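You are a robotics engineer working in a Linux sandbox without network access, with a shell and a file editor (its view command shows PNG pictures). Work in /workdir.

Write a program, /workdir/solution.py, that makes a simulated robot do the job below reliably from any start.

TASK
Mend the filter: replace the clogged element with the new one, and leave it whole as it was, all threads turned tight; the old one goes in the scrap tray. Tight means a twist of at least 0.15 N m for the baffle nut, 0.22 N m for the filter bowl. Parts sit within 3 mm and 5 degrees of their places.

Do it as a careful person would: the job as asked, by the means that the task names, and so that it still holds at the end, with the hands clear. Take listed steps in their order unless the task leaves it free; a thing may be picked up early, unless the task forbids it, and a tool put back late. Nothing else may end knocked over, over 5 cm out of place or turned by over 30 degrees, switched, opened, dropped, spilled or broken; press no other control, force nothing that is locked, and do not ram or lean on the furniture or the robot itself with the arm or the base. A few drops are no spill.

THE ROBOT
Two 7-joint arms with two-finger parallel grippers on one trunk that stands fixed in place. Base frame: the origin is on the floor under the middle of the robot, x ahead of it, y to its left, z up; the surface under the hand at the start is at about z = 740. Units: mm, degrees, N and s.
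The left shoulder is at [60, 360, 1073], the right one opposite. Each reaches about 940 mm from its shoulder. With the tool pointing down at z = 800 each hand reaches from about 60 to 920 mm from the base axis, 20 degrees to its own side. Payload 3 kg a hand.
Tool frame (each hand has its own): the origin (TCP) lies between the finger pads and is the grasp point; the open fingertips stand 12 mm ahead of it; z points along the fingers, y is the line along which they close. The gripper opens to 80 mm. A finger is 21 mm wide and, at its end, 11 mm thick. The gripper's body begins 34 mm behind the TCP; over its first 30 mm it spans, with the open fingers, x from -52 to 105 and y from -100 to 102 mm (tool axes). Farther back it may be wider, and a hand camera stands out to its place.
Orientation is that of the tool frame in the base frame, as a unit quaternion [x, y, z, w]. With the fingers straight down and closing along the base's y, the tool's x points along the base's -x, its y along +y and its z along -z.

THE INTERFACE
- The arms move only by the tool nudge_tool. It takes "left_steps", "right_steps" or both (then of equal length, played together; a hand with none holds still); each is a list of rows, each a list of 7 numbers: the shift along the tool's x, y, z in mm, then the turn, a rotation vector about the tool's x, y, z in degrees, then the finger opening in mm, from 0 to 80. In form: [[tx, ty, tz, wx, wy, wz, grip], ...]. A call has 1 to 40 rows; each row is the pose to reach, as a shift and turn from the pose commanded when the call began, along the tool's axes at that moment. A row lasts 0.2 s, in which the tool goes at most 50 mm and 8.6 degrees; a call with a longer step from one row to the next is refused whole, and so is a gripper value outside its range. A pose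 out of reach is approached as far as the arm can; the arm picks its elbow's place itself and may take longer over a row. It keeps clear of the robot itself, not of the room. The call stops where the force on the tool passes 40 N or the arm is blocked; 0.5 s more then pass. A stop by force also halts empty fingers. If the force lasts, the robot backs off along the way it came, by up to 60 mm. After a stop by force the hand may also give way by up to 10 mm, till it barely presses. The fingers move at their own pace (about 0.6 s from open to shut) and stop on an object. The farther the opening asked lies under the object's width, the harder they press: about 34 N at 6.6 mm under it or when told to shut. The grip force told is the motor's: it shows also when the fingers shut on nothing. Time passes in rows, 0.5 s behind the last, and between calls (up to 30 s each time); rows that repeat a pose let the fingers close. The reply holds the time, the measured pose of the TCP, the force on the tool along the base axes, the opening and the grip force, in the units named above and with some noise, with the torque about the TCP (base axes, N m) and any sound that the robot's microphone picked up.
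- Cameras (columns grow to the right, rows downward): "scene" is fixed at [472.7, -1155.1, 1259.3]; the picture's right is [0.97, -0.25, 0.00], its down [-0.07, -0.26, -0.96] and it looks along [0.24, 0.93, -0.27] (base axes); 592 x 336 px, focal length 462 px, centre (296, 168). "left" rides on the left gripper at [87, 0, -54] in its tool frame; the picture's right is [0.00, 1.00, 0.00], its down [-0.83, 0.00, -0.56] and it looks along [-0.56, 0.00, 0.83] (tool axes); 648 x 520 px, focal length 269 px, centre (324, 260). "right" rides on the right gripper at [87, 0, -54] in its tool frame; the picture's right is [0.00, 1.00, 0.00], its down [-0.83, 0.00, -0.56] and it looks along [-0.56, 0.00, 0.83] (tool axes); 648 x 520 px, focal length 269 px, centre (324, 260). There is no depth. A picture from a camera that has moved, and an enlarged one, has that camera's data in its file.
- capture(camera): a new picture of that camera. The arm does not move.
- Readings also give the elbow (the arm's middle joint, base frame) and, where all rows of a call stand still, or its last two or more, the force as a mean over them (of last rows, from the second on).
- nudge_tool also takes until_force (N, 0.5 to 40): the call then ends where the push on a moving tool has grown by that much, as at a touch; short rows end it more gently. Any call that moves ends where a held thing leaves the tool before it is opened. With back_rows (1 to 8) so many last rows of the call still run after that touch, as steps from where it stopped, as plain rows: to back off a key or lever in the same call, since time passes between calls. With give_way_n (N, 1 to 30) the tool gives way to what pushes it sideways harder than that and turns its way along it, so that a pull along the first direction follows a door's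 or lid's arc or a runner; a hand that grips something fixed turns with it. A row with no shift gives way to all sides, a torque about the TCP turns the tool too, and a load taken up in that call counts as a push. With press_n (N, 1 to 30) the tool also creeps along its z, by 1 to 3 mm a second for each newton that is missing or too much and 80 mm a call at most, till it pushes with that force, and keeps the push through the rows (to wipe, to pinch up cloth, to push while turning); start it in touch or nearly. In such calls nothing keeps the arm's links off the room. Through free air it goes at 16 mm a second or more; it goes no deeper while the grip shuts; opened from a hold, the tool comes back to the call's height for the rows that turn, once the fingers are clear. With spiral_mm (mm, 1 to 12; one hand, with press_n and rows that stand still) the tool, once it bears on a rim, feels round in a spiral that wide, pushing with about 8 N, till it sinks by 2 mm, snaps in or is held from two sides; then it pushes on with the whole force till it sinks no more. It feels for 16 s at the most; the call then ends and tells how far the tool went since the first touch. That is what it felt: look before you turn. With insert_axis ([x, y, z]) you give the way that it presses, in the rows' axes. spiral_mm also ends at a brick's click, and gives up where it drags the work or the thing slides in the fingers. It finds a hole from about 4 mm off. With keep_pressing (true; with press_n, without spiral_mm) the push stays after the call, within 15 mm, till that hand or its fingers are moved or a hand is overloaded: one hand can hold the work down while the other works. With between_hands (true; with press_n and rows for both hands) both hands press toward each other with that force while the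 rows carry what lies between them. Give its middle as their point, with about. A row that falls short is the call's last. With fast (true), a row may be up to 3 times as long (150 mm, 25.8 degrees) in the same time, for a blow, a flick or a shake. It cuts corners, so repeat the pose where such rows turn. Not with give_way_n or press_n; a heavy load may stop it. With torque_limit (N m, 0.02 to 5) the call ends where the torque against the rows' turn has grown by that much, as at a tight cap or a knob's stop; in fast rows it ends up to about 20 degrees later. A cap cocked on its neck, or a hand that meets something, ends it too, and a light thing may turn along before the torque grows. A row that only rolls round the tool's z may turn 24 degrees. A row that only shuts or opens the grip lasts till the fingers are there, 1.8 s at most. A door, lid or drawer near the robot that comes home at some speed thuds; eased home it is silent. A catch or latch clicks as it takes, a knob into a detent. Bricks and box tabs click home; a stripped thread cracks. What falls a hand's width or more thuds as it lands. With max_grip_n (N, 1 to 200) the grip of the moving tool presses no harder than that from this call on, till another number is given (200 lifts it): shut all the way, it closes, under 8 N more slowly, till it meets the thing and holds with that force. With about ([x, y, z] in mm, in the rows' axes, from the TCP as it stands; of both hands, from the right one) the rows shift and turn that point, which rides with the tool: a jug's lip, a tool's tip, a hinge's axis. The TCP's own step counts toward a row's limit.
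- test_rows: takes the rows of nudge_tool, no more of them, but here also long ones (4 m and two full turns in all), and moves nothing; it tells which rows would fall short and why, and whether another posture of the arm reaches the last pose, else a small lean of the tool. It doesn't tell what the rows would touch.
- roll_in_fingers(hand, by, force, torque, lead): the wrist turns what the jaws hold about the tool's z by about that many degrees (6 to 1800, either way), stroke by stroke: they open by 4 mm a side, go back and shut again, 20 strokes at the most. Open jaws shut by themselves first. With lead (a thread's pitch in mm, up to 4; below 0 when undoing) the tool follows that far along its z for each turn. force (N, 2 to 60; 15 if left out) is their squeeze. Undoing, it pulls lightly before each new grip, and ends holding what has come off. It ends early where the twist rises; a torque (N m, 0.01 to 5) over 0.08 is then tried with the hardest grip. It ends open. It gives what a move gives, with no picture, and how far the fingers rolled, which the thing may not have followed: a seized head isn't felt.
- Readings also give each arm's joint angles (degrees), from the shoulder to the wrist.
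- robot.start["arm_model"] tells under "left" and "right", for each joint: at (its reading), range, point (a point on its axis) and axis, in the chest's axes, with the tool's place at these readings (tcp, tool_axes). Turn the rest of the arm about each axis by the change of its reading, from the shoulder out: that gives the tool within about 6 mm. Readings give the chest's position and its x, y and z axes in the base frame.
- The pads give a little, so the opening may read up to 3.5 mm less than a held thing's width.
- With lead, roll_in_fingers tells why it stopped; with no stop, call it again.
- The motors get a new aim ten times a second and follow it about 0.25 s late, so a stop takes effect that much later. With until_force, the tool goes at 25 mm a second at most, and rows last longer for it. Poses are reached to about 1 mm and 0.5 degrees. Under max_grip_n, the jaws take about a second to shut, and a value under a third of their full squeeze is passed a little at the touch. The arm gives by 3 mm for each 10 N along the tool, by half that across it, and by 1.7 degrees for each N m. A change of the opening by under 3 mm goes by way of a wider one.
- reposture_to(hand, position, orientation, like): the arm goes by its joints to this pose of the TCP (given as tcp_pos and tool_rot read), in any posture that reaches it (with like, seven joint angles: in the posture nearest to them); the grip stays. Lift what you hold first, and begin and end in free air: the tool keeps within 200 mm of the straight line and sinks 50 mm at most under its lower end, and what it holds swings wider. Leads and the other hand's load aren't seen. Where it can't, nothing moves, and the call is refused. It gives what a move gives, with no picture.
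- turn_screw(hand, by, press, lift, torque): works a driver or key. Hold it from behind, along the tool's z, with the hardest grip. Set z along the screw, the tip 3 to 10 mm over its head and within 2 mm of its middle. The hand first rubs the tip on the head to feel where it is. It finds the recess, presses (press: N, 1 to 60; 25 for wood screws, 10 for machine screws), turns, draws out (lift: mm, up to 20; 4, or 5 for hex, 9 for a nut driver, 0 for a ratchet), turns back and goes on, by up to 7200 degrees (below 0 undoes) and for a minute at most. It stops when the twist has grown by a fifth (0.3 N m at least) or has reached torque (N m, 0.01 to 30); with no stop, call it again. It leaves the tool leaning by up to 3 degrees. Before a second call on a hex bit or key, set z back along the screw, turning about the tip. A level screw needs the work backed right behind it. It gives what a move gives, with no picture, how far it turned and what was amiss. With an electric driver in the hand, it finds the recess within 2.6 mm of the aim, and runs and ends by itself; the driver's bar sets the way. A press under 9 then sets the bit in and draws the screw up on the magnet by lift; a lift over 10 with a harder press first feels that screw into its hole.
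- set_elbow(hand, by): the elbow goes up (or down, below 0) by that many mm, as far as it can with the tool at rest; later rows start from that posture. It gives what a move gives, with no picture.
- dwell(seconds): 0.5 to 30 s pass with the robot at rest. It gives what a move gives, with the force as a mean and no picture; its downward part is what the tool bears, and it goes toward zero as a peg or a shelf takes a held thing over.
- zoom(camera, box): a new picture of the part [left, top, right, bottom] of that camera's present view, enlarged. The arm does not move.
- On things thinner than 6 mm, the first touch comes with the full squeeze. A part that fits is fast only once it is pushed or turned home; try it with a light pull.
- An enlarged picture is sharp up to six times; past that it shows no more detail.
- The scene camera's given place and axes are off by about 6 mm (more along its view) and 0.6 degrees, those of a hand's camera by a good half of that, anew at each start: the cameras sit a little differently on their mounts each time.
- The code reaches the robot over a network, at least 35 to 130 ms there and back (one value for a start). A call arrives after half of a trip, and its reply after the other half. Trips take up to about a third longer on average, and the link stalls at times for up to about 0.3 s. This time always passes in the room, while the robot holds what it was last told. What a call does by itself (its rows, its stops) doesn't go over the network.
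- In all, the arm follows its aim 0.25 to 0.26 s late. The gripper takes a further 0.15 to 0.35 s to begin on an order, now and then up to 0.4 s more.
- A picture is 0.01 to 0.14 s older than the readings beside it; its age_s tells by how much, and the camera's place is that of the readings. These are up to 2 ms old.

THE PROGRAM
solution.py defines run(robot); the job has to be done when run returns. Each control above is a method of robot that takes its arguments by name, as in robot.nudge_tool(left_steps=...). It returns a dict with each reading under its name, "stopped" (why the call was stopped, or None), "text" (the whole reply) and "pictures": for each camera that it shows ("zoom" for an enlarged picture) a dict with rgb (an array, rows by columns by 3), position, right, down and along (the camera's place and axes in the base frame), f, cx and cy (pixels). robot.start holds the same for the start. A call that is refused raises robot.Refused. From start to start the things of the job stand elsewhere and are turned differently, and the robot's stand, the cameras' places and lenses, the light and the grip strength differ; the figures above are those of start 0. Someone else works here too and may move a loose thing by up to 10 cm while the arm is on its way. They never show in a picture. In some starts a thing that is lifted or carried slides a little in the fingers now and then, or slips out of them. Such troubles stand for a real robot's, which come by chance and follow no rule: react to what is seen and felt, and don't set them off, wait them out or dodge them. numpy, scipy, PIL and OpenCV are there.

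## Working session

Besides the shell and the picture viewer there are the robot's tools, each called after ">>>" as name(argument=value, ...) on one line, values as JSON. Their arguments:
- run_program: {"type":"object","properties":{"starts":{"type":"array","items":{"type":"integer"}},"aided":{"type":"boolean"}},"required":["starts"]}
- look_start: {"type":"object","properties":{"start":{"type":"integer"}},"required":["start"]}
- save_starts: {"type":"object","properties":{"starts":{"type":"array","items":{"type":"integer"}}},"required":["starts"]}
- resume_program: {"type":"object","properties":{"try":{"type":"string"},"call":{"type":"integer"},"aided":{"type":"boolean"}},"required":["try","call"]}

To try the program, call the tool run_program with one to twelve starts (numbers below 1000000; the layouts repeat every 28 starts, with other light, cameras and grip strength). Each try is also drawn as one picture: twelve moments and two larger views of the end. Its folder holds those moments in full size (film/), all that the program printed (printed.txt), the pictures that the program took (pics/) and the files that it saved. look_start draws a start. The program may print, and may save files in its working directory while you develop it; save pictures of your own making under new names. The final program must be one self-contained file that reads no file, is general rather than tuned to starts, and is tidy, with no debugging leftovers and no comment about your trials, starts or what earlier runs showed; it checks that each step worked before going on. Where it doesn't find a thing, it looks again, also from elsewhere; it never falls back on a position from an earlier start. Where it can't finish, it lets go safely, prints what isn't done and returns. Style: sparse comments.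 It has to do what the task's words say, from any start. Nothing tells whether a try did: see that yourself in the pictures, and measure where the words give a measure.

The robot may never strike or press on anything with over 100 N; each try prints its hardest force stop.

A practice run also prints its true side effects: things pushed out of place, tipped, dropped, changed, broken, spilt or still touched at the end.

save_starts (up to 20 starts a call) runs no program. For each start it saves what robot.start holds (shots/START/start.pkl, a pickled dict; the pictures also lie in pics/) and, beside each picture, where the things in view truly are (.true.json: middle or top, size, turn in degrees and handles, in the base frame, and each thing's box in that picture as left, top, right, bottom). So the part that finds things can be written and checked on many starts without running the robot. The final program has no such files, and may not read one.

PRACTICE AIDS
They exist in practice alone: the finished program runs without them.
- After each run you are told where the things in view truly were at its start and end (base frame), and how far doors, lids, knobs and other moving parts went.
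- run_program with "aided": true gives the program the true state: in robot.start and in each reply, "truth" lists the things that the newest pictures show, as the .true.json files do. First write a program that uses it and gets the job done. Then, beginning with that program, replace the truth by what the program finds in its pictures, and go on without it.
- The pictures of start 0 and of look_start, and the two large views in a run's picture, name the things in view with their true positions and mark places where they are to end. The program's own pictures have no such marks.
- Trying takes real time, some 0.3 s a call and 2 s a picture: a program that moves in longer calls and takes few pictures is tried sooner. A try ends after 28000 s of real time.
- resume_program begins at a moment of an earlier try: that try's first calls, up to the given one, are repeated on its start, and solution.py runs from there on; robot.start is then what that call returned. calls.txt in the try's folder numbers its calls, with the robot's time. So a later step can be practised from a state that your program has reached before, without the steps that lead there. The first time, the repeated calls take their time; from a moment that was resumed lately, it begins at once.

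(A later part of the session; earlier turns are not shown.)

```bash
cd /workdir && cat src/e_job.py
```

```text
# ---------------------------------------------------------------- the job

def tilt_cost(tilt, limit):
    return 0.15 * abs(tilt) + 2 * (tilt / max(limit, 1)) ** 2


class Job:
    def __init__(self, robot):
        self.robot = robot
        self.arms = [Arm(robot, 'right'), Arm(robot, 'left')]
        self.main = self.arms[0]  # the arm nearer to the filter
        self.bench = Bench()
        self.windows = 0.0  # bearing of the guard's windows as found
        self.misses = []  # poses of the hand in which a pick has failed in this step
        self.steady = False  # a search has just found the part where it was
        self.steps = [('find the filter and the new element', self.survey, None)]
        self.steps += [(f'take off the {part.name}', self.take_off, part) for part in (GUARD, BOWL, NUT)]
        self.steps.append(('put the clogged element in the scrap tray', self.scrap, OLD))
        self.steps += [(f'fit the {part.name}', self.put_on, part) for part in (NEW, NUT, BOWL, GUARD)]
        self.steps.append(('see that the clogged element is still in the tray', self.check_scrap, OLD))

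    def do(self):
        while self.steps:
            self.attempt(*self.steps[0])
            print(f'Done: {self.steps.pop(0)[0]}.')

    def attempt(self, title, step, part):
        self.misses = []
        for count in range(TRIES):
            try:
                if count:
                    self.let_go()
                if count and part:
                    self.locate(part)
                return step(part)
            except Retry as trouble:
                print(f'Trouble on the way to {title}: {trouble}.')
        raise Failed(f'{TRIES} tries to {title} failed')

    def finish(self):
        for _ in range(3):
            try:
                self.let_go()
                return self.use(None)
            except (Failed, Retry, self.robot.Refused) as trouble:
                print(f'Trouble in clearing the hands: {trouble}.')

    # ------------------------------------------------------------ getting about

    def nearest(self, point):
        return min(self.arms, key=lambda arm: norm(arm.shoulder[:2] - point[:2]) + 30 * arm.sign)

    def travel(self, arm, goal):
        """Cross to above a pose, high enough for the hand and its load to pass over everything."""
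        points = hand_points(arm.reading('grip_width'))
        if arm.load:
            points = np.vstack([points, *rims(arm.load, arm.grasp)])
        tops, height = self.bench.skyline(arm.load), TABLE
        for aim in [arm.aim] + arm.aim.way_to(goal, 10, 5):
            offsets = aim.rot.apply(points)
            height = max(height, np.max(tops[cell_of(aim.p + offsets)] - offsets[:, 2]) + 6)
        if height > arm.aim.p[2] + 1:
            arm.go(arm.aim.at_least(height))
        arm.go(goal.at_least(height), hold=1)

    def lower(self, arm, goal):
        if norm(goal.p - arm.aim.p) > 0.5 and arm.go(goal, step=10, until_force=4):
            if norm(goal.p - arm.aim.p) > 3:
                raise Retry('something is in the way')

    def use(self, arm):
        """Bring the other hand out of this one's way."""
        for other in self.arms:
            home = Aim(np.array([470.0, 400.0 * other.sign, 1080.0]), 0.0, np.zeros(2))
            if other is not arm and norm(other.aim.p - home.p) > 30:
                other.go(other.aim.at_least(TABLE + 220))
                self.travel(other, home)

    def let_go(self):
        """Set down whatever is held, and lift both hands clear."""
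        for arm in self.arms:
            if arm.slipped:
                self.bench.poses[arm.slipped] = self.bench.landing(arm.slipped, arm.load_pose())
                arm.slipped = None
            if arm.load:
                arm.go(arm.aim.moved(30 * UP), step=10)
                held = abs(wrap(PITCHES - arm.pitch)).argmin()
                self.set_down(arm, min(self.targets(arm, arm.load), key=lambda target: target[1][held])[0])
            if arm.opening < arm.reading('grip_width') - 3 and arm.reading('grip_width') > 8:
                arm.go(opening=arm.reading('grip_width') + GAPE, hold=3)
            if arm.aim.p[2] < TABLE + 200:
                arm.go(arm.aim.at_least(TABLE + 200), step=15)

    # ------------------------------------------------------------ looking

    def hover(self, arm, point, turn, height):
        """Bring the hand over a point, leaning as far as the reach asks, and take a picture."""
        self.use(arm)
        yaw = arm.middle_yaw(point) - turn * arm.sign
        out = unit((point - arm.shoulder)[:2])
        for lean in range(0, 55, 5):
            aim = Aim(np.array([*(point[:2] - out * np.tan(np.radians(lean)) * (height - point[2])), height]),
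                      yaw, out * lean)
            if arm.strain(aim.p, aim.rot.as_matrix()) < 2 + lean / 8:
                break
        if arm.aim.p[2] < TABLE + 160:
            arm.go(arm.aim.at_least(TABLE + 160))
        arm.opening = 80.0
        self.travel(arm, aim)
        return arm.view()

    def circle(self, arm, point, radius, height):
        """Wide and enlarged pictures of one place from three sides."""
        wide, close = [], []
        for turn in (-100, 0, 100):
            wide.append(self.hover(arm, point, turn, height))
            close.append(arm.close_up(wide[-1], point, radius))
        return wide, close

    def overview(self, turn):
        y = -60 if self.bench.filter is None else self.bench.filter[1]
        stations = ((self.arms[1], 680, y + 190), (self.arms[0], 680, y - 370), (self.arms[0], 690, y - 130))
        return [self.hover(arm, np.array([x, y, TABLE]), turn, TABLE + 300) for arm, x, y in stations]

    def survey(self, _):
        """Find the filter, set the cameras by it, and map the bench."""
        bench = self.bench
        views = [View(self.robot.start['pictures'][arm.side], arm.camera, ABOVE_FINGERS) for arm in self.arms]
        for turn in SIDES:
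            views += self.overview(turn)
            found = search(views, GUARD, (560, -450, HEAD), (920, 350, HEAD + 70))
            found = [pose for pose in found if pose.score > 0.3 and pose.tilt < 12]
            if found:
                break
        else:
            raise Failed('the filter was not found')
        guard, close = standing(GUARD, [*found[0].mid[:2], HEAD]), []
        self.main = self.nearest(guard.mid)
        for arm in sorted(self.arms, key=lambda arm: arm is self.main):
            wide, enlarged = self.circle(arm, guard.mid, 68, TABLE + 210)
            views, close = views + wide, close + enlarged
        place, used = calibrate(close, guard)
        if used < 4:
            raise Retry('the filter could not be measured')
        for view in views + close:
            view.aim()
        bench.filter = place[:2]
        bench.poses = {part: bench.seated(part) for part in (OLD, NUT, BOWL, GUARD)}
        self.windows = window_turn(close, bench.poses[GUARD])
        bench.survey(views)
        bench.tray = find_tray(views)
        bench.poses[NEW] = self.hunt(NEW, views)
        bench.survey(views)

    def examine(self, part, guess, views):
        """Look closely at one place and give the likeliest pose there. The wide pictures are added to views."""
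        floor, size = (-np.inf, -np.inf, TABLE), part.length / 2 + part.radius + 15
        point = np.maximum(guess.mid, floor)
        wide, close = self.circle(self.nearest(point), point, size, max(TABLE + 170, point[2] + part.length / 2 + 70))
        views += wide
        guesses = search(close, part, np.maximum(point - size, floor), point + size)[:2] + [guess]
        poses = best_first(scrutinise(close, part, guess) for guess in guesses)
        poses.append(at_rest(close, part, poses[0].mid))
        if not part.either_way:
            poses.append(scrutinise(close, part, poses[0].flipped(part)))
        pose = best_first(replace(pose, score=pose.score - self.bench.doubt(part, pose)) for pose in poses)[0]
        if part is GUARD:
            pose.axis = pose.axis * np.copysign(1, pose.axis[2])
            pose.axis = -pose.axis if upside_down(close, pose) else pose.axis
        return pose

    def hunt(self, part, views, examined=()):
        """Search the whole bench, from more sides and with less certainty if need be."""
        examined, places = list(examined), []
        for count in range(len(SIDES) + 1):
            views += self.overview(SIDES[count - 1]) if count else []
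            guesses = search(views, part, (530, -560, TABLE), (980, 400, TABLE + 20 + part.length))
            for guess in [guess for guess in guesses if guess.score > 0.3]:
                if all(norm(guess.mid - place) > 20 for place in places):
                    places.append(guess.mid)
                    examined = best_first(examined + [self.examine(part, guess, views)])
                    if examined[0].score > part.sure:
                        break
            if examined and examined[0].score > part.sure - 0.04 * count:
                return examined[0]
        raise Failed(f'the {part.name} was not found')

    def locate(self, part):
        """Find a part that may no longer be where it was."""
        last, views = self.bench.poses[part], []
        pose = self.examine(part, last, views)
        self.steady = norm(pose.mid - last.mid) < 5
        if pose.score < part.sure - 0.2 * self.steady:
            pose = self.hunt(part, views, [pose])
            self.steady = norm(pose.mid - last.mid) < 5
        self.bench.poses[part] = replace(pose, turn=last.turn)

    def confirm(self, arm, part, pose):
        """The pose of a part under the hand, if it is still about the same."""
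        close = [arm.close_up(arm.view(), pose.mid, part.length / 2 + part.radius + 10)]
        seen = fit(close, part, pose, 3 * np.eye(3)[:2])
        steady, self.steady = self.steady, False
        if seen.score < part.sure - 0.35 or norm(seen.mid - pose.mid) > 9:
            if steady:
                return pose
            raise Retry(f'the {part.name} is not where it was')
        upright_guard = part is GUARD and pose.tilt < 9
        turned = wrap(window_turn(close, seen) - self.windows - pose.turn, 60) if upright_guard else 0
        return replace(pose, mid=seen.mid, turn=pose.turn + turned)

    def look_for_tray(self):
        tray = self.bench.tray
        for count, turn in enumerate(SIDES):
            if tray is not None:
                middle = np.array([*tray.mean(axis=0), TABLE])
                self.bench.tray = find_tray([self.hover(self.nearest(middle), middle, turn, TABLE + 250)])
            if self.bench.tray is None and (count or tray is None):
                self.bench.tray = find_tray(self.overview(turn))
            if self.bench.tray is not None:
                return
        raise Failed('the scrap tray was not found')

    # ------------------------------------------------------------ choosing how to hold things

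    def holds(self, arm, part, grip, pitches=PITCHES, turns=TURNS, grasp=None):
        """Tool places, frames and costs for a grip, by turn and pitch; or for a load's grasp, at the grip's pose."""
        pose, frame = grip.pose, frames(grip.pose.axis, pitches, turns)
        if grasp is None:
            p = np.broadcast_to(pose.at(part, grip.hold), frame.shape[:-1]).copy()
            tips = 12 * abs(frame[..., 2, 2]) + 10.5 * abs(frame[..., 2, 0])
            p[..., 2] = np.maximum(p[..., 2], max(pose.lowest(part), TABLE) + tips + 2.5)
        else:
            p = pose.mid - frame @ grasp.mid
            p[..., 2] += part.drop(frame[..., 2, :] @ grasp.axis) - part.drop(pose.axis[2])
        cost = grip.cost + arm.strain(p, frame) + 4 * (1 + frame[..., 2, 2])
        able = np.isfinite(cost) & (abs(frame[..., 2, 1]) < 0.3)
        points = p[able][:, None] + hand_points(grip.opening) @ np.swapaxes(frame[able], 1, 2)
        approach = points - np.multiply.outer((0, STANDOFF / 2, STANDOFF), frame[able][:, None, :, 2])
        cost[able] += (1, 0.5, 0.5) @ self.bench.crowding(approach, part, pose)
        return p, frame, np.where(able, cost, np.inf)

    def taking(self, arm, part, grip):
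        """Like holds, but the palm has to clear the part, and poses that have failed cost more."""
        p, frame, cost = self.holds(arm, part, grip)
        z = frame[..., 2]
        cost[part.drop(z @ grip.pose.axis) + np.sum((p - grip.pose.mid) * z, axis=-1) > PALM - 1.5] = np.inf
        for miss in self.misses:
            alike = ramp(np.sum(frame * miss.rot.as_matrix(), axis=(2, 3)), 2.5, 3)
            cost += 20 * alike * ramp(np.linalg.norm(p - miss.p, axis=-1), 30, 10)
        if part.pitch and self.bench.on_filter(part):
            cost[z[..., 2] > -0.999] = np.inf
        return p, frame, cost

    def placing(self, arm, part, target):
        """The cost of letting a part go at a target, by the pitch of the grip."""
        tilts = abs(wrap(PITCHES[:, None] - PITCHES))
        cost = self.holds(arm, part, leaving(part, target))[2].min(axis=0) + tilt_cost(tilts, target.slack)
        return np.where(tilts <= target.slack, cost, np.inf).min(axis=1) + np.interp(abs(PITCHES), (0, 5, 90), (0, 2.5, 11))

    def targets(self, arm, part, goal=None, detour=20):
        """Where an arm could take a part, each with its cost by the pitch of the grip."""
        if goal and (arm is self.main or not part.pitch):
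            yield goal, np.where(abs(PITCHES) <= (180 if goal.slack else 30), self.placing(arm, part, goal), np.inf)
        tilt = self.bench.poses[part].tilt
        for place, cost in self.bench.free_spots(part, [arm.shoulder] + [self.main.shoulder] * bool(part.pitch)):
            upright = resting(part, place, 0)
            stand = self.placing(arm, part, upright)
            yield upright, stand + 0.15 * cost + detour
            lying = [resting(part, place, part.rest, toward) for toward in (180, 120, -120)]
            for target in lying * (tilt > 45) + [resting(part, place, 180)] * (tilt > 135):
                lay = self.placing(arm, part, target)
                yield target, lay + min(np.min(lay + stand), 100) + 0.15 * cost + 1.5 * detour

    def plan(self, part, goal, detour):
        """Arm and grip to take a part to its goal, or at the cost of a detour to a spot where it can be taken anew."""
        arms = [self.main] if part.pitch and self.bench.on_filter(part) else self.arms
        targets, options = {arm: list(self.targets(arm, part, goal, detour)) for arm in arms}, []
        later = min((placing.min() for arm in arms for target, placing in targets[arm] if target is goal), default=0)
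        for arm in arms:
            for grip in grips(part, self.bench.poses[part]):
                p, frame, taking = self.taking(arm, part, grip)
                for target, placing in targets[arm]:
                    if target.tilt > 45 or grip.hold == part.hold:
                        cost = taking + placing + (arm is not self.main) + (0 if target is goal else later)
                        for i in zip(*np.unravel_index(np.argsort(cost, axis=None)[:20], cost.shape)):
                            options.append((cost[i], arm, p[i], frame[i], grip, target))
        return self.first_reachable(options, 0.004)

    def first_reachable(self, options, turn_cost):
        """Of options that begin with a cost, an arm, a place and a frame: the cheapest that the arm can reach."""
        options = [option for option in sorted(options, key=lambda option: option[0])[:80] if np.isfinite(option[0])]
        options = [(cost, arm, arm.aim_of(p, frame), *rest) for cost, arm, p, frame, *rest in options]
        for _, arm, aim, *rest in sorted(options, key=lambda o: o[0] + turn_cost * abs(o[2].yaw - o[1].aim.yaw)):
            self.use(arm)
            if arm.can_reach(aim):
                return arm, aim, *rest
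        raise Failed('there is no way to reach a part or its place')

    def delivery(self, arm, target):
        """The tool pose that brings the load to a target, within its slack. The guard keeps its turn."""
        tilts = np.arange(-(target.slack // 3), target.slack // 3 + 1) * 3.0
        keep = arm.load is GUARD and target.tilt < 45
        turns = np.arange(-180, 180, 60) if keep else TURNS
        p, frame, cost = self.holds(arm, arm.load, leaving(arm.load, target), arm.pitch + tilts,
                                    turns - keep * arm.grasp.turn, arm.grasp)
        cost += tilt_cost(tilts, target.slack) + 0.03 * keep * abs(turns[:, None])
        return self.first_reachable([(cost[i], arm, p[i], frame[i]) for i in np.ndindex(cost.shape)], 0.01)[1]

    # ------------------------------------------------------------ handling

    def pick(self, part, goal=None, detour=20):
        """Take hold of a part and lift it. Gives the arm and the target that the grip was chosen for."""
        arm, aim, grip, target = self.plan(part, goal, detour)
        pose, fitted = self.bench.poses[part], self.bench.on_filter(part)
        arm.opening = grip.opening
        self.misses.append(aim)
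        self.travel(arm, aim.back(STANDOFF))
        self.lower(arm, aim.back(STANDOFF))
        self.misses.pop()
        seen = self.bench.poses[part] = self.confirm(arm, part, pose)
        shift = (seen.mid - pose.mid) * (not fitted)
        self.misses.append(aim)
        arm.go(aim.moved(shift).back(STANDOFF - 15), step=15)
        self.lower(arm, aim.moved(shift))
        arm.take(part, Pose(grip.pose.mid + shift, grip.pose.axis, turn=seen.turn))
        self.misses.pop()
        if part.pitch and fitted:
            self.unscrew(arm, part)
        arm.go(arm.aim.moved(15 * UP), step=4)
        return arm, target

    def set_down(self, arm, target):
        part, aim, floor = arm.load, self.delivery(arm, target), target.lowest(arm.load)
        self.travel(arm, aim)
        if not arm.go(aim.moved(-14 * UP), step=5, until_force=3):
            raise Retry(f'the {part.name} met nothing to stand on')
        if not arm.load_is_down(floor + 11):
            self.bench.fixed[distance_to(target.mid) < 40] = arm.load_pose().lowest(part)
            raise Retry(f'something lies where the {part.name} is to stand')
        landed = arm.load_pose()
        place = landed.at(part, 0) if target.tilt < 45 else landed.mid
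        self.bench.poses[part] = Pose(np.array([*place[:2], target.mid[2]]), target.axis, turn=landed.turn)
        self.withdraw(arm)
        self.bench.poses[part] = self.confirm(arm, part, self.bench.poses[part])

    def withdraw(self, arm):
        if arm.load:
            arm.release()
        arm.go(arm.aim.moved(10 * UP), step=5)
        arm.go(arm.aim.back(STANDOFF - 5), step=20, hold=1)

    def fetch(self, part, goal):
        """Pick a part up in a grip that suits its goal, standing it up or bringing it nearer first if need be."""
        for detour in (15, 40, 80, 200):
            arm, target = self.pick(part, goal, detour)
            if target is goal:
                return arm
            self.set_down(arm, target)
        raise Retry(f'no grip on the {part.name} suits its place')

    def centre(self, arm, height, yaw=None):
        aim = Aim(np.array([*self.bench.filter, height]), arm.aim.yaw if yaw is None else yaw, np.zeros(2))
        arm.go(aim, step=5, hold=1)

    def unscrew(self, arm, part):
        """Roll a part off its thread, till it follows a light pull."""
        left = 360 * part.turns + 60
        for _ in range(12):
            arm.load = None
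            rolled, stop = arm.roll(by=-min(max(left, 90), 1440), force=30, lead=-part.pitch)
            left -= rolled
            if 'come off' not in stop:
                self.centre(arm, TABLE + part.seat + part.hold + part.pitch * (part.turns - max(left, 0) / 360))
            arm.shut(part, part.squeeze)
            if 'come off' in stop or (stop or left < 60) and not arm.go(arm.aim.moved(7 * UP), step=1, until_force=8):
                arm.load = part
                return
        raise Retry(f'the {part.name} did not come off its thread ({stop})')

    def screw_on(self, arm, part):
        turned = 0.0
        for _ in range(6):
            self.centre(arm, TABLE + part.seat + part.hold + part.pitch * max(part.turns - turned / 360, 0))
            arm.shut(part, 15)
            rolled, stop = arm.roll(by=1800, force=15, lead=part.pitch, torque=1.5 * part.tight)
            turned += rolled
            if stop or turned > 360 * (part.turns + 2):
                break
        if 'twist' not in stop or turned < 0.7 * 360 * part.turns:
            raise Retry(f'the {part.name} did not run home in {turned:.0f} degrees ({stop})')

    def tighten(self, arm, part):
        """Twist in small steps with the hardest grip, and end where the wrist reads well over the torque asked for."""
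        for _ in range(3):
            self.centre(arm, TABLE + part.seat + part.hold, arm.middle_yaw(arm.aim.p) + 60)
            rest, twists = arm.twist(), [0.0]
            arm.shut(part, 200)
            for margin in np.maximum(0.09 - 0.004 * np.arange(36), 0.03):
                arm.go(replace(arm.aim, yaw=arm.aim.yaw - 3 / part.pitch), turn=1, hold=1, torque_limit=2)
                twists.append(arm.twist() - rest)
                if max(np.mean(twists[-2:]), twists[-1] - 0.03) > part.tight + margin:
                    arm.go(opening=part.width + GAPE, hold=3)
                    return print(f'The {part.name} is tightened to {twists[-1]:.2f} N m.')
            arm.go(opening=part.width + GAPE, hold=3)
        raise Retry(f'the {part.name} did not get tight')

    # ------------------------------------------------------------ the steps

    def take_off(self, part):
        self.set_down(*self.pick(part))

    def scrap(self, part):
        for _ in range(3):
            self.look_for_tray()
            if self.bench.in_tray(part):
                return
            goal = standing(part, [*self.bench.tray.mean(axis=0), TRAY_FLOOR], slack=30)
            self.set_down(self.fetch(part, goal), goal)
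        raise Retry(f'the {part.name} is not in the tray')

    def check_scrap(self, part):
        self.locate(part)
        self.scrap(part)

    def put_on(self, part):
        seat = self.bench.seated(part)
        rise = part.pitch * part.turns
        entry = seat.lowest(part) + rise
        arm = self.fetch(part, seat)
        aim = self.delivery(arm, seat)
        self.travel(arm, aim)
        arm.heard = ''
        arm.go(aim.moved(-6 * UP), step=4, until_force=4)
        if arm.load_is_down(entry + 2):
            arm.press(8)
        else:
            arm.press(10, spiral_mm=5)
        if not arm.load_is_down(entry + 3.5):
            raise Retry(f'the {part.name} did not sink into place')
        self.bench.poses[part] = standing(part, [*self.bench.filter, entry])
        if part.pitch:
            arm.release()
            self.screw_on(arm, part)
            self.tighten(arm, part)
        self.bench.poses[part] = seat
        self.withdraw(arm)
        seen = self.confirm(arm, part, seat)
        if part is GUARD and ('snap' not in arm.heard or abs(seen.turn) > 4):
            raise Retry(f'the {part.name} did not snap in as it was')


def run(robot):
    job = Job(robot)
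    try:
        job.do()
    except (Failed, robot.Refused) as trouble:
        print(f'Stopped: {trouble}. Not done: {"; ".join(title for title, _, _ in job.steps)}.')
    job.finish()
```

```bash
cd /workdir && cat src/c_map.py && cat tr.sh && cat /tmp/pl.py /tmp/t27.py /tmp/ed.py /tmp/sv.py
```

```text
# ---------------------------------------------------------------- the bench

CELL = 2.0
CELLS = np.dstack(np.mgrid[BENCH[0]:BENCH[1]:CELL, BENCH[2]:BENCH[3]:CELL]).astype(np.float32)
MARGINS = ((0, 20.0), (3, 2.0), (7, 0.7), (13, 0.25))  # gap in mm, and the cost of being nearer


def level(z):
    return np.dstack([CELLS, np.full(CELLS.shape[:2], z, np.float32)])


def distance_to(point):
    return np.linalg.norm(CELLS - point[:2], axis=-1)


def cell_of(points):
    index = np.rint((points[..., :2] - CELLS[0, 0]) / CELL).astype(int)
    return np.clip(index[..., 0], 0, CELLS.shape[0] - 1), np.clip(index[..., 1], 0, CELLS.shape[1] - 1)


def swell(heights, gap):
    return cv2.dilate(heights, cv2.getStructuringElement(cv2.MORPH_ELLIPSE, (2 * round(gap / CELL) + 1,) * 2)) + gap


def rims(part, pose, grow=0.0):
    """For each piece of a part, points round both its ends."""
    ring = around(pose.axis, np.arange(0, 360, 18))
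    return [np.vstack([pose.at(part, z) + (r + grow) * ring for z in (z0 - grow, z1 + grow)])
            for r, z0, z1 in part.body]


def cover(shape, corners):
    hull = cv2.convexHull(np.rint(np.clip(corners, -9999, 9999)).astype(np.int32))
    return cv2.fillConvexPoly(np.zeros(shape, np.float32), hull, 1.0)


def carve(views, poses):
    """The heights that the pictures leave possible, apart from the known parts."""
    known = []
    for view in views:
        known.append(np.zeros_like(view.light))
        for part, pose in poses.items():
            for uv, depth in map(view.project, rims(part, pose, 3.0)):
                known[-1] += cover(view.light.shape, uv) * (depth.min() > 1)
    grid = level(TABLE)[::2, ::2]
    heights, solid = grid[..., 2].copy(), np.ones(grid.shape[:2], bool)
    for z in np.r_[3:60:4, 60:215:10]:
        points = grid[solid] + z * UP
        free, seen = np.zeros((2, len(points)))
        for view, mask in zip(views, known):
            uv = view.project(points)[0]
            behind = view.mask('table') + view.mask('green') * (z > 15) + view.mask('red') * (z > 31)
            free += view.sample(behind, uv) > 0.6
            seen += view.sample(1 - mask, uv) > 0.5
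        solid[solid] = (free < 1 + (seen > 5)) & (seen > 0)
        if not solid.any():
            break
        heights[solid] = TABLE + z + 2
    return cv2.resize(ndimage.median_filter(heights, 3), CELLS.shape[1::-1], interpolation=cv2.INTER_NEAREST)


def find_tray(views):
    """The corners of the red tray, if all of it is seen."""
    rim = level(TABLE + 22)
    red = sum(v.colour_at('red', rim) for v in views)
    labels, count = ndimage.label((red > 0.6) & (red > 1.5 * sum(v.colour_at('table', rim) for v in views)))
    if count:
        box = cv2.minAreaRect(CELLS[labels == np.bincount(labels.ravel())[1:].argmax() + 1])
        if 90 < min(box[1]) < 135 and 120 < max(box[1]) < 165:
            return cv2.boxPoints(box)
    return None


def cells_under(points):
    return cover(CELLS.shape[:2], (points[:, 1::-1] - CELLS[0, 0, ::-1]) / CELL) > 0


class Bench:
    """Where the parts are, and how high everything else stands."""

    def __init__(self):
        self.poses = {}
        self.filter = self.tray = None
        self.fixed = level(TABLE + 190)[..., 2].copy()

    def seated(self, part):
        return standing(part, [*self.filter, TABLE + part.seat])

    def on_filter(self, part, pose=None):
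        pose = pose or self.poses[part]
        return abs(pose.axis[2]) > 0.978 and norm(pose.mid[:2] - self.filter) < 7 and pose.lowest(part) > HEAD - 9

    def in_tray(self, part):
        pose = self.poses[part]
        inset = cv2.pointPolygonTest(self.tray, pose.mid[:2].tolist(), True)
        return inset > 12 and pose.lowest(part) < TRAY_FLOOR + 10

    def landing(self, part, pose):
        """Where to look first for a part that slipped from this pose."""
        if norm(pose.mid[:2] - self.filter) < 30:
            return replace(self.seated(part), turn=pose.turn)
        return standing(part, [*pose.at(part, 0)[:2], TABLE], turn=pose.turn)

    def doubt(self, part, pose):
        """How much less a pose is believed for being sunk in the table, afloat, aslant or far from the filter."""
        low, slant = pose.lowest(part), min(abs(pose.tilt - tilt) for tilt in (0, 180, part.rest))
        support = self.heights(part)[distance_to(pose.mid) < part.radius + 6].max(initial=TABLE)
        return (0.4 * ramp(TABLE - low, 4, 12) + 0.2 * ramp(low - support, 4, 10)
                + 0.1 * ramp(slant, 5, 15) * (low < TABLE + 8) + 0.2 * ramp(norm(pose.mid[:2] - self.filter), 320, 600))

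    def survey(self, views):
        heights = carve(views, self.poses)
        off = (CELLS[..., 0] < self.filter[0] - 185) | (CELLS[..., 1] > self.filter[1] + 280)
        heights[off] = TABLE
        out = distance_to(self.filter)
        heights[out < 82] = np.where(swell(heights, 2) > TABLE + 2, np.clip(heights, TABLE + 10, None), TABLE)[out < 82]
        heights[(out < 82) & (heights > TABLE + 34)] = TABLE + 34
        for radius, top in FILTER_BODY:
            heights[out < radius] = top
        self.fixed = heights

    def heights(self, *but):
        heights = self.fixed.copy()
        if self.tray is not None:
            heights[cells_under(self.tray)] = TRAY_RIM
            heights[cells_under(0.8 * self.tray + 0.2 * self.tray.mean(axis=0))] = TRAY_FLOOR
        for part, pose in self.poses.items():
            for points in rims(part, pose) if part not in but else ():
                under = cells_under(points)
                heights[under] = np.maximum(heights[under], points[:, 2].max())
        return heights

    def skyline(self, load):
        """The heights to keep above in crossing. Far from the filter, thin things may have been missed."""
        tops = swell(self.heights(load), 16)
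        if self.filter is None:
            return tops
        return np.where(distance_to(self.filter) > 400, np.maximum(tops, TABLE + 212), tops)

    def crowding(self, points, part, pose):
        """A cost for how near each set of points comes to things while a part is handled at this pose."""
        nested = [other for other in self.poses if self.on_filter(other) and self.on_filter(part, pose)]
        heights, cells = self.heights(part, *nested), cell_of(points)
        return sum(cost * np.sqrt(np.sum(points[..., 2] < swell(heights, gap)[cells], axis=-1))
                   for gap, cost in MARGINS)

    def free_spots(self, part, shoulders):
        """A few places on the table near the filter with room round them for the hand, each with a cost."""
        heights = self.heights(part)
        low = ndimage.distance_transform_edt(heights < TABLE + 3) * CELL
        tall = ndimage.distance_transform_edt(heights < TABLE + 45) * CELL
        far = np.max([distance_to(shoulder) for shoulder in shoulders], axis=0)
        cost = (0.15 * distance_to(self.filter) + np.maximum(115 - tall, 0)
                + 3 * np.maximum(part.radius + 35 - low, 0) + 3 * np.maximum(far - 740, 0)
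                + np.interp(self.filter[0] - CELLS[..., 0], (50, 140, 250), (0, 25, 355))
                + 3 * np.maximum(abs(CELLS[..., 1] - self.filter[1] + 10) - 220, 0))
        for other, pose in self.poses.items():
            if other is not part:
                cost += np.maximum(135 - distance_to(pose.mid), 0)
        for _ in range(3):
            best = np.unravel_index(cost.argmin(), cost.shape)
            yield CELLS[best], cost[best]
            cost[distance_to(CELLS[best]) < 90] = np.inf
#!/bin/bash
# compact: drops as one line each; other troubles counted
for d in runs/$1_*; do echo "== ${d#runs/}"; grep -E "Trouble|Stopped|Error|END|LOCATED" $d/log.txt | sed -E 's/Trouble on the way to ([a-z]+)[^:]*: /\1: /; s/Not done.*//; s/ +/ /g; s/ axis \[[^]]*\]//; s/ from the fingers//; s/ t[0-9]+ LOCATED [a-z]+ ([a-z]+) \[[^]]*\] (t[0-9]+) s([0-9.]+) T\[([-0-9]+), ([-0-9]+), ([-0-9]+)\] (t[0-9]+).*/ @(\4,\5,\6) \7 seen \2 \3/; s/the (bowl|filter|baffle|clogged|new) (guard|bowl|nut|element)/\1 \2/; s/something is in the way/BUMP/; s/ cpu.*//' | tr '\n' ' ' | sed -E 's/ (take|put|fit|see|find|Stopped|END)/\n\1/g' | cut -c1-150 | uniq -c | sed -E 's/^ +1 //'; done
from sv import *
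import vis
class Mock:
    class Refused(Exception): pass
    def __init__(s): s.start=dict(pickle.load(open('/workdir/shots/0/start.pkl','rb')))
def job_of(d):
    job=Job(Mock()); b=job.bench
    b.poses={PARTS[k]:Pose(v[0],v[1],turn=v[2]) for k,v in d['poses'].items()}; b.fixed=d['fixed'].astype(np.float32); b.filter=d['filter']; b.tray=d['tray']
    for a,s in zip(job.arms,d['shoulders']): a.shoulder=s
    return job
def show(job,part,goal,detour):
    res={}
    def fr(options,_):
        for c,arm,p,frame,g,t in sorted(options,key=lambda o:o[0]):
            k='goal' if t is goal else 'up' if t.tilt<45 else 'lie' if t.tilt<135 else 'inv'
            if k not in res and np.isfinite(c): res[k]=(c,arm,arm.aim_of(p,frame),g,t,job.taking(arm,part,g)[2][np.all(np.isclose(job.taking(arm,part,g)[1],frame),axis=(2,3))].min())
    job.first_reachable=fr; t0=time.time(); job.plan(part,goal,detour)
    p=job.bench.poses[part]
    print(' ',part.name[-7:],p.mid.round(),'t%.0f'%p.tilt,'az%.0f'%bearing(p.axis),'|',' '.join(f"{k}:{v[0]:.0f}(take {v[5]:.0f} {v[1].side[0]} l{norm(v[2].lean):.0f} h{v[3].hold:.0f} k{v[3].cost/.3:.0f})" for k,v in list(res.items())[:2]),'%.0fs'%(time.time()-t0), [v[4].mid[:2].round() for k,v in res.items()][:1])
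    return res
def plans(run): return pickle.load(open(f'/workdir/runs/{run}/plans.pkl','rb'))
if __name__=='__main__':
  for run in sys.argv[1:]:
    print(run); seen=set()
    for d in plans(run):
        job=job_of(d); part=PARTS[d['part']]; p=job.bench.poses[part]
        if p.tilt<20: continue
        key=(part.name,*(p.mid//25))
        if key in seen: continue
        seen.add(key)
        goal=d['goal'] and Pose(*d['goal'],slack=d['tilt'])
        res=show(job,part,goal,20)
        for detour in (40,80,200):
            if not res or next(iter(res)) not in ('lie','inv'): break
            job.bench.poses[part]=replace(next(iter(res.values()))[4],slack=0); print('    then',end=''); res=show(job,part,goal,detour)
from pl import *
d=[d for d in plans('025_start101') if d['part']==OLD.name][0]; job=job_of(d); b=job.bench
goal=Pose(*d['goal'],slack=30); arm=job.arms[0]
p,fr,c=job.holds(arm,OLD,plain_grip(OLD,goal))
for i in list(zip(*np.unravel_index(np.argsort(c,axis=None)[:4],c.shape))):
    a=arm.aim_of(p[i],fr[i]); pts=p[i]+hand_points(48)@fr[i].T; H=b.heights(OLD); bad=pts[:,2]<H[cell_of(pts)]
    print('%.0f'%c[i],a.p,round(a.yaw),a.lean,'hit',pts[bad][:3],hand_points(48)[bad][:3])
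H=b.heights(); im=cv2.applyColorMap(np.clip((H-740)*2,0,255).astype(np.uint8),cv2.COLORMAP_TURBO)[::-1,::-1]
cv2.imwrite('/tmp/o.png',cv2.resize(im,None,fx=2,fy=2,interpolation=0))
def sub(path, old, new, n=1):
    s = open(path).read()
    assert s.count(old) >= 1, (path, old)
    assert n == 0 or s.count(old) == n, (path, old, s.count(old))
    open(path, 'w').write(s.replace(old, new))
def between(path, a, b, new):
    s = open(path).read(); i = s.index(a); j = s.index(b, i)
    open(path, 'w').write(s[:i] + new + s[j:])
A, B, C, D, E = ['/workdir/src/' + f for f in ('a_base.py', 'b_vision.py', 'c_map.py', 'd_arm.py', 'e_job.py')]
DEV = '/workdir/dev.py'
import sys,time,pickle,glob; sys.path.insert(0,'/workdir')
from dv import sheet
from vis import *
np.set_printoptions(precision=1,suppress=True,linewidth=220)
PARTS={p.name:p for p in (GUARD,BOWL,NUT,OLD,NEW)}
def saved(run):
    return pickle.load(open(glob.glob(f'/workdir/runs/{run}/**/views.pkl',recursive=True)[0],'rb'))
def mk(d):
    c=Camera(); c.cast,c.shift,c.turn=d['cam']; pic=dict(d['pic']); pic['rgb']=cv2.imdecode(pic['rgb'],1)
    v=View(pic,c,d['rows'],d['level']); v.rgb=pic['rgb']; v.d=d; return v
def draw(img,view,part,pose,col):
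    a=unit(np.cross(pose.axis,[0.6,0.7,0.39]));b=np.cross(pose.axis,a)
    t=np.linspace(0,2*np.pi,48)
    for _,r,z0,z1 in part.look:
        P=np.vstack([pose.at(part,z)+r*(np.outer(np.cos(t),a)+np.outer(np.sin(t),b)) for z in (z0,z1)])
        h=cv2.convexHull((view.project(P)[0]*16).astype(np.int32))
        cv2.polylines(img,[h],True,col,1,cv2.LINE_AA,4)
    return img
```

```bash
cd /workdir && cat src/b_vision.py; ls runs | tail -12
```

```text
# ---------------------------------------------------------------- pictures

class Camera:
    """What is learnt about one camera: its colour cast and how it sits on its mount."""

    def __init__(self):
        self.cast = None
        self.shift = np.zeros(3)
        self.turn = np.zeros(3)


class View:
    """One picture, with soft masks for the colours of the job, judged against the table's colour."""

    def __init__(self, pic, camera, rows=None, level=None):
        self.camera = camera
        self.f, self.centre = float(pic['f']), np.array([pic['cx'], pic['cy']], float)
        self.given_eye = np.array(pic['position'], float)
        self.given_axes = np.array([pic['right'], pic['down'], pic['along']], float)
        self.aim()
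        self.masks = {}
        logs = np.log(cv2.GaussianBlur(pic['rgb'].astype(np.float32), (0, 0), 0.8) + 2)
        tint, light = logs[:rows, :, [0, 2]] - logs[:rows, :, [1]], logs.mean(-1)
        self.size = np.array(tint.shape[1::-1])
        if camera.cast is None:
            camera.cast = self.table_tint(tint)
        self.u, self.v = np.moveaxis(tint - camera.cast, -1, 0).copy()
        bare = np.hypot(self.u, self.v) < 0.04
        if level is None:
            self.all_light = light - np.median(light[:rows][bare] if bare.mean() > 0.04 else light)
        else:
            self.all_light = light - np.median(light) + level
        self.light = self.all_light[:rows]

    def table_tint(self, tint):
        x, y = np.mgrid[560:900:5, -400:250:5]
        uv, _ = self.project(np.dstack([x, y, np.full(x.shape, TABLE)]).reshape(-1, 3))
        uv = uv[np.all((uv > 0) & (uv < self.size - 1), axis=1)].astype(int)
        seen = tint[uv[:, 1], uv[:, 0]]
        cast = np.median(seen, axis=0)
        return np.median(seen[np.linalg.norm(seen - cast, axis=1) < 0.08], axis=0).astype(np.float32)

    def aim(self):
        self.eye = self.given_eye + self.camera.shift @ self.given_axes
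        self.axes = Rot.from_rotvec(self.camera.turn).as_matrix().T @ self.given_axes

    def project(self, points):
        q = (points - self.eye) @ self.axes.T
        depth = np.maximum(q[..., 2], 1.0)
        return self.centre - 0.5 + self.f * q[..., :2] / depth[..., None], depth

    def mask(self, colour):
        if colour not in self.masks:
            u, v, light = self.u, self.v, self.light
            grey = np.hypot(u - 0.11, v + 0.15)
            self.masks[colour] = {
                'table': lambda: ramp(np.hypot(u, v), 0.085, 0.055) * ramp(light, -1.0, -0.8),
                'blue': lambda: ramp(v - u, 0.25, 0.5) * ramp(v, 0.1, 0.2),
                'red': lambda: ramp(u + v, 0.3, 0.6) * ramp(u, 0.5, 0.7),
                'green': lambda: ramp(-u, 0.1, 0.25) * ramp(-v, 0.25, 0.45),
                'white': lambda: ramp(u - v, 0.07, 0.19) * ramp(grey, 0.2, 0.14) * ramp(light, -1.15, -0.85),
                'pale': lambda: self.mask('white') * ramp(light, -0.6, -0.1),
                'brown': lambda: ramp(u - v, 0.35, 0.65) * ramp(u + v, 0.5, 0.25) * ramp(light, 0.0, -0.25)
                * ramp(u, 0.15, 0.25),
                'brass': lambda: ramp(-v, 0.35, 0.6) * ramp(u, 0.0, 0.12) * ramp(u + v, 0.0, -0.2),
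                'dark': lambda: ramp(light, -0.45, -0.85) * ramp(grey, 0.45, 0.3),
            }[colour]().astype(np.float32)
        return self.masks[colour]

    def sample(self, image, uv, outside=0.0):
        flat = np.clip(uv, -9, 9999).astype(np.float32).reshape(-1, 2)
        pad = np.zeros((-len(flat) % 1024, 2), np.float32)
        out = cv2.remap(image, np.vstack([flat, pad]).reshape(-1, 1024, 2), None, cv2.INTER_LINEAR,
                        borderMode=cv2.BORDER_CONSTANT, borderValue=outside)
        return out.ravel()[:len(flat)].reshape(uv.shape[:-1])

    def colour_at(self, colour, points, outside=0.0):
        return self.sample(self.mask(colour), self.project(points)[0], outside)


ARC = np.linspace(-1, 1, 19)
SIDE = np.linspace(0, 1, 14)[1:-1]
RING = tilted(90, np.arange(0, 360, 18))
ALONG = np.concatenate([0 * ARC, SIDE, 0 * ARC + 1, SIDE[::-1]])


def crosses(eye, points, radius, z0, z1, reach):
    """Whether the sight lines through points, in a part's own axes, meet a cylinder within so many of their lengths."""
    ray = points - eye
    ends = np.sort([(z - eye[..., 2]) / np.where(ray[..., 2] == 0, 1e-6, ray[..., 2]) for z in (z0, z1)], axis=0)
    t = np.clip(-eye[..., 0] * ray[..., 0] / (ray[..., 0] ** 2 + ray[..., 1] ** 2 + 1e-6), ends[0], np.minimum(ends[1], reach))
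    return (ends[0] < reach) & (np.hypot(eye[..., 0] + t * ray[..., 0], t * ray[..., 1]) < radius)


def outline_score(view, part, mids, axes, gap):
    """For many poses at once: the share of the part's outline that has its colour within and not without."""
    foot = mids - axes * part.length / 2
    sight = view.eye - foot
    height = np.sum(sight * axes, axis=1, keepdims=True)
    across = sight - height * axes
    away = np.linalg.norm(across, axis=1, keepdims=True)
    frame = np.stack([unit(across), np.cross(axes, unit(across)), axes], axis=1)
    eye = np.dstack([away, 0 * away, height])
    gap = max(gap, 0.9 * norm(sight[0]) / view.f)
    score = total = 0.0
    for piece in part.look:
        colour, radius, z0, z1 = piece
        if colour == 'glass':
            continue
        half = np.arccos(np.clip(radius / np.maximum(away, 1e-6), 0, 1))
        near, far = half * ARC, np.pi - (np.pi - half) * ARC
        angle = np.hstack([np.where(height < z0, far, near), half + 0 * SIDE,
                           np.where(height > z1, far, near)[:, ::-1], -half + 0 * SIDE])
        ring = np.stack([np.cos(angle), np.sin(angle), 0 * angle], axis=-1)
        edge = ring * radius + np.outer(z0 + ALONG * (z1 - z0), UP)
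        out = (ring + np.outer(2 * ALONG - 1, UP)) * min(gap, 0.6 * radius, 0.5 * (z1 - z0))
        inner, outer = (view.project(foot[:, None] + (edge + side * out) @ frame)[0] for side in (-1, 1))
        weight = np.linalg.norm(np.roll(inner + outer, 1, axis=1) - np.roll(inner + outer, -1, axis=1), axis=-1)
        for other in part.look:
            if other is not piece:
                points, reach = (edge + 0.5 * out, 9) if other[0] == colour else (edge - out, 1)
                weight *= ~crosses(eye, points, *other[1:], reach)
        inside = view.sample(view.mask(colour), inner, 0.5)
        outside = view.sample(view.mask(colour), outer, 0.5)
        score = score + np.sum(weight * (inside - outside - 0.2 * (1 - inside)), axis=1)
        total = total + weight.sum(axis=1)
    if part.bore:
        face = foot + axes * part.length * (height > part.length / 2)
        facing = abs(np.sum(unit(view.eye - face) * axes, axis=1))
        for radius, inward in ((part.bore, 1), (part.radius, -1)):
            (lit, depth), (dim, _) = (view.project(face[:, None] + (RING * (radius + side * min(gap, 2.5))) @ frame)
                                      for side in (inward, -inward))
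            step = np.tanh((view.sample(view.light, lit) - view.sample(view.light, dim)) / 0.3)
            weight = 30 * facing * radius * view.f / depth[:, 0]
            score = score + weight * np.mean(step * view.sample(view.mask(part.look[0][0]), lit), axis=1)
            total = total + weight
    return score / np.maximum(total, 1e-6)


def seeing(views, point):
    return [v for v in views if np.all(abs(v.project(point)[0] - v.size / 2) < v.size / 2)]


def agreement(views, part, mids, axes, gap, count):
    """Mean outline score of the best few views, since the others may be blocked."""
    scores = [outline_score(v, part, mids, axes, gap) for v in views] + [np.zeros(len(mids))] * (count - len(views))
    return np.sort(scores, axis=0)[-count:].mean(axis=0)


def fit(views, part, guess, shifts, tilts=(), rounds=16):
    """Refine a pose by a shrinking random search along the given shift (mm) and tilt (radian) vectors."""
    shifts, tilts = np.reshape(shifts, (-1, 3)), np.reshape(tilts, (-1, 3))
    k, n = len(shifts), len(shifts) + len(tilts)
    rng = np.random.default_rng(0)
    mean, cov = np.zeros(n), np.eye(n)
    count, views = min(3, len(views)), seeing(views, guess.mid)

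    def poses(x):
        return guess.mid + x[:, :k] @ shifts, unit(guess.axis + x[:, k:] @ tilts)

    gap = min(4.0, 0.8 * np.linalg.norm(shifts, axis=1).max())
    for gap in np.maximum(gap * 0.85 ** np.arange(rounds), 0.3):
        x = rng.multivariate_normal(mean, cov, 50 * n)
        x[0] = mean
        mids, axes = poses(x)
        best = x[np.argsort(-agreement(views, part, mids, axes, gap, max(count, len(views) - 2)))[:6 * n]]
        cov = 0.25 * cov + 0.75 * (best - mean).T @ (best - mean) / len(best)
        mean = best.mean(axis=0)
    pose = Pose(*(a[0] for a in poses(mean[None])))
    if part.either_way and pose.axis[2] < 0:
        pose.axis = -pose.axis
    pose.score = float(agreement(views, part, pose.mid[None], pose.axis[None], 1.5, count)[0])
    return pose


def fit_free(views, part, guess, spread=4.0, tilt=0.15):
    return fit(views, part, guess, spread * np.eye(3), tilt * around(guess.axis, np.array([0, 90])), 20)


AXES = unit([a for a in np.ndindex(3, 3, 3) if a != (1, 1, 1)] - np.ones(3))


def search(views, part, low, high):
    """Likely poses of a part between two corners, the best first."""
    colour, radius, height = part.spot
    step = min(6.0, 0.7 * radius)
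    grid = np.stack(np.meshgrid(*map(np.arange, low, high, [step] * 3), indexing='ij'), axis=-1).astype(np.float32)
    pro, con = np.zeros((2,) + grid.shape[:3], np.float32)
    for view in views:
        uv = view.project(grid)[0]
        pro += view.sample(view.mask(colour), uv)
        con += view.sample(2 * view.mask('table') + 0.25 * (1 - view.mask(colour)), uv)
    votes = (pro / (pro + con + 0.5)) ** 2 * (pro > 1.2)
    size = round(3.4 * radius / step)
    large = ndimage.maximum_filter(ndimage.minimum_filter(votes > 0.2, (size, size, 1)), (size + 4, size + 4, 3))
    peak = ndimage.gaussian_filter(votes * ~large, 0.5 * radius / step)
    tops = np.argwhere((peak == ndimage.maximum_filter(peak, (5, 5, 7))) & (peak > 0.03))
    rng, guesses, upright = np.random.default_rng(0), [], np.tile(UP, (100, 1))
    for top in grid[tuple(tops[np.argsort(-peak[tuple(tops.T)])[:64]].T)]:
        for axes, on_floor in ((upright, True), (upright, False), (np.repeat(AXES, 8, axis=0), False)):
            mids = top + axes * (part.length / 2 - height) + rng.normal(0, 0.35 * radius, axes.shape)
            if on_floor:
                mids[:, 2] = low[2] + part.length / 2
            scores = agreement(seeing(views, top), part, mids, axes, 4.0, min(3, len(views)))
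            scores[mids[:, 2] - part.drop(axes[:, 2]) < TABLE - 15] = 0
            guesses.append(Pose(mids[scores.argmax()], axes[scores.argmax()], scores.max()))
    guesses = [fit(views, part, g, 3 * np.eye(3), rounds=5) for g in best_first(guesses)[:16] if g.score > 0.05]
    return best_first(fit_free(views, part, g, tilt=0.2) for g in best_first(guesses)[:5])


def best_first(poses):
    return sorted(poses, key=lambda pose: -pose.score)


def settle(views, part, pose):
    """Correct a fit by what is known of how things come to rest."""
    on_table = abs(pose.lowest(part) - TABLE) < 5
    tilt = min((0, 180, part.rest) if on_table else (0, 180), key=lambda tilt: abs(tilt - pose.tilt))
    if abs(tilt - pose.tilt) > max(9, 270 / max(part.radius, part.length / 2)):
        return pose
    axis = tilted(tilt, bearing(pose.axis))
    height = TABLE + part.drop(axis[2]) if on_table else pose.mid[2]
    return fit(views, part, Pose(np.array([*pose.mid[:2], height]), axis), 2 * np.eye(3)[:3 - on_table],
               0.05 * np.cross(UP, axis) if tilt == part.rest else ())


def judge(views, part, pose):
    """Score a pose by the best two close views, each allowed its own small error."""
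    return float(np.mean(sorted(fit([view], part, pose, view.axes[:2], rounds=6).score for view in views)[-2:]))


def scrutinise(views, part, guess):
    pose = fit_free(views, part, guess, 3.0, 0.08)
    return replace(settle(views, part, pose), score=judge(views, part, pose))


def at_rest(views, part, place):
    """The likeliest way for a part to stand or lie on the table near a place."""
    axes = np.vstack([tilted(tilt, np.arange(0, 360, 1.25)) for tilt in (0, 180, part.rest, part.rest)])
    mids = np.random.default_rng(0).normal(place, 4.0, axes.shape)
    mids[:, 2] = TABLE + part.drop(axes[:, 2])
    best = agreement(views, part, mids, axes, 3.0, len(views)).argmax()
    pose = settle(views, part, Pose(mids[best], axes[best]))
    return replace(pose, score=judge(views, part, pose))


def window_turn(views, pose):
    """The bearing of the guard's six windows, which repeats every 60 degrees."""
    angles = np.arange(0, 360, 2.0)
    normals = tilted(90, angles)
    ring, total = pose.at(GUARD, 33) + 27.8 * normals, 0j
    for view in views:
        facing = np.maximum(np.sum(normals[:, :2] * unit((view.eye - ring)[:, :2]), axis=1) - 0.4, 0)
        blue = view.colour_at('blue', ring)
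        total += np.sum(facing * (np.average(blue, weights=facing + 1e-9) - blue) * np.exp(6j * np.radians(angles)))
    return float(np.degrees(np.angle(total)) / 6)


def upside_down(views, pose):
    """Whether a fit has the guard's ends mixed up: its windows lie a little nearer the foot than the top."""
    normals, rough = around(pose.axis, np.arange(0, 360, 2.0)), np.zeros(2)
    for view in seeing(views, pose.mid):
        ring = fit([view], GUARD, pose, view.axes[:2], rounds=12).at(GUARD, 37.75) + 28 * normals
        facing = np.maximum(np.sum(normals * unit(view.eye - ring), axis=1) - 0.25, 0)
        for end, way in enumerate((-pose.axis, pose.axis)):
            light = view.sample(view.light, view.project(ring + np.r_[25, 16:22.1:0.5][:, None, None] * way)[0])
            rough[end] += np.tanh((light[1:] - light[0]) ** 2 / 0.02).mean(axis=0) @ facing
    return rough[1] > rough[0] + 0.25


def calibrate(views, guard):
    """Solve for the guard's place and the hand cameras' mounts from where each picture puts the guard."""
    cameras = list({id(v.camera): v.camera for v in views}.values())
    n = 3 + 6 * len(cameras)
    prior = np.diag([0.01, 0.01, 2.0] + ([1 / 3.0] * 3 + [1 / 0.006] * 3) * len(cameras))
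    rows, sums = [prior], [prior @ np.r_[guard.mid, np.zeros(n - 3)]]
    for view in views:
        seen = fit([view], GUARD, guard, 5 * np.eye(3), rounds=22)
        if seen.score < 0.45:
            continue
        q = view.axes @ (seen.mid - view.eye)
        sight = unit(seen.mid - view.eye)
        weight = (np.eye(3) - np.outer(sight, sight)) / 0.6 + np.outer(sight, sight) / (0.6 + (norm(q) / 170) ** 2)
        row = np.zeros((3, n))
        k = 3 + 6 * cameras.index(view.camera)
        row[:, :3] = np.eye(3)
        row[:, k:k + 3] = -view.given_axes.T
        row[:, k + 3:k + 6] = -view.given_axes.T @ np.cross(np.eye(3), q).T
        rows.append(weight @ row)
        sums.append(weight @ (view.given_eye + q @ view.given_axes))
    x = np.linalg.lstsq(np.vstack(rows), np.concatenate(sums), rcond=None)[0]
    for k, camera in enumerate(cameras):
        camera.shift, camera.turn = x[3 + 6 * k:6 + 6 * k], x[6 + 6 * k:9 + 6 * k]
    return x[:3], len(rows) - 1

025_start7
025_start9
026_start0
026_start1
026_start10
026_start101
026_start11
026_start16
026_start2
026_start27
026_start7
026_start9
```

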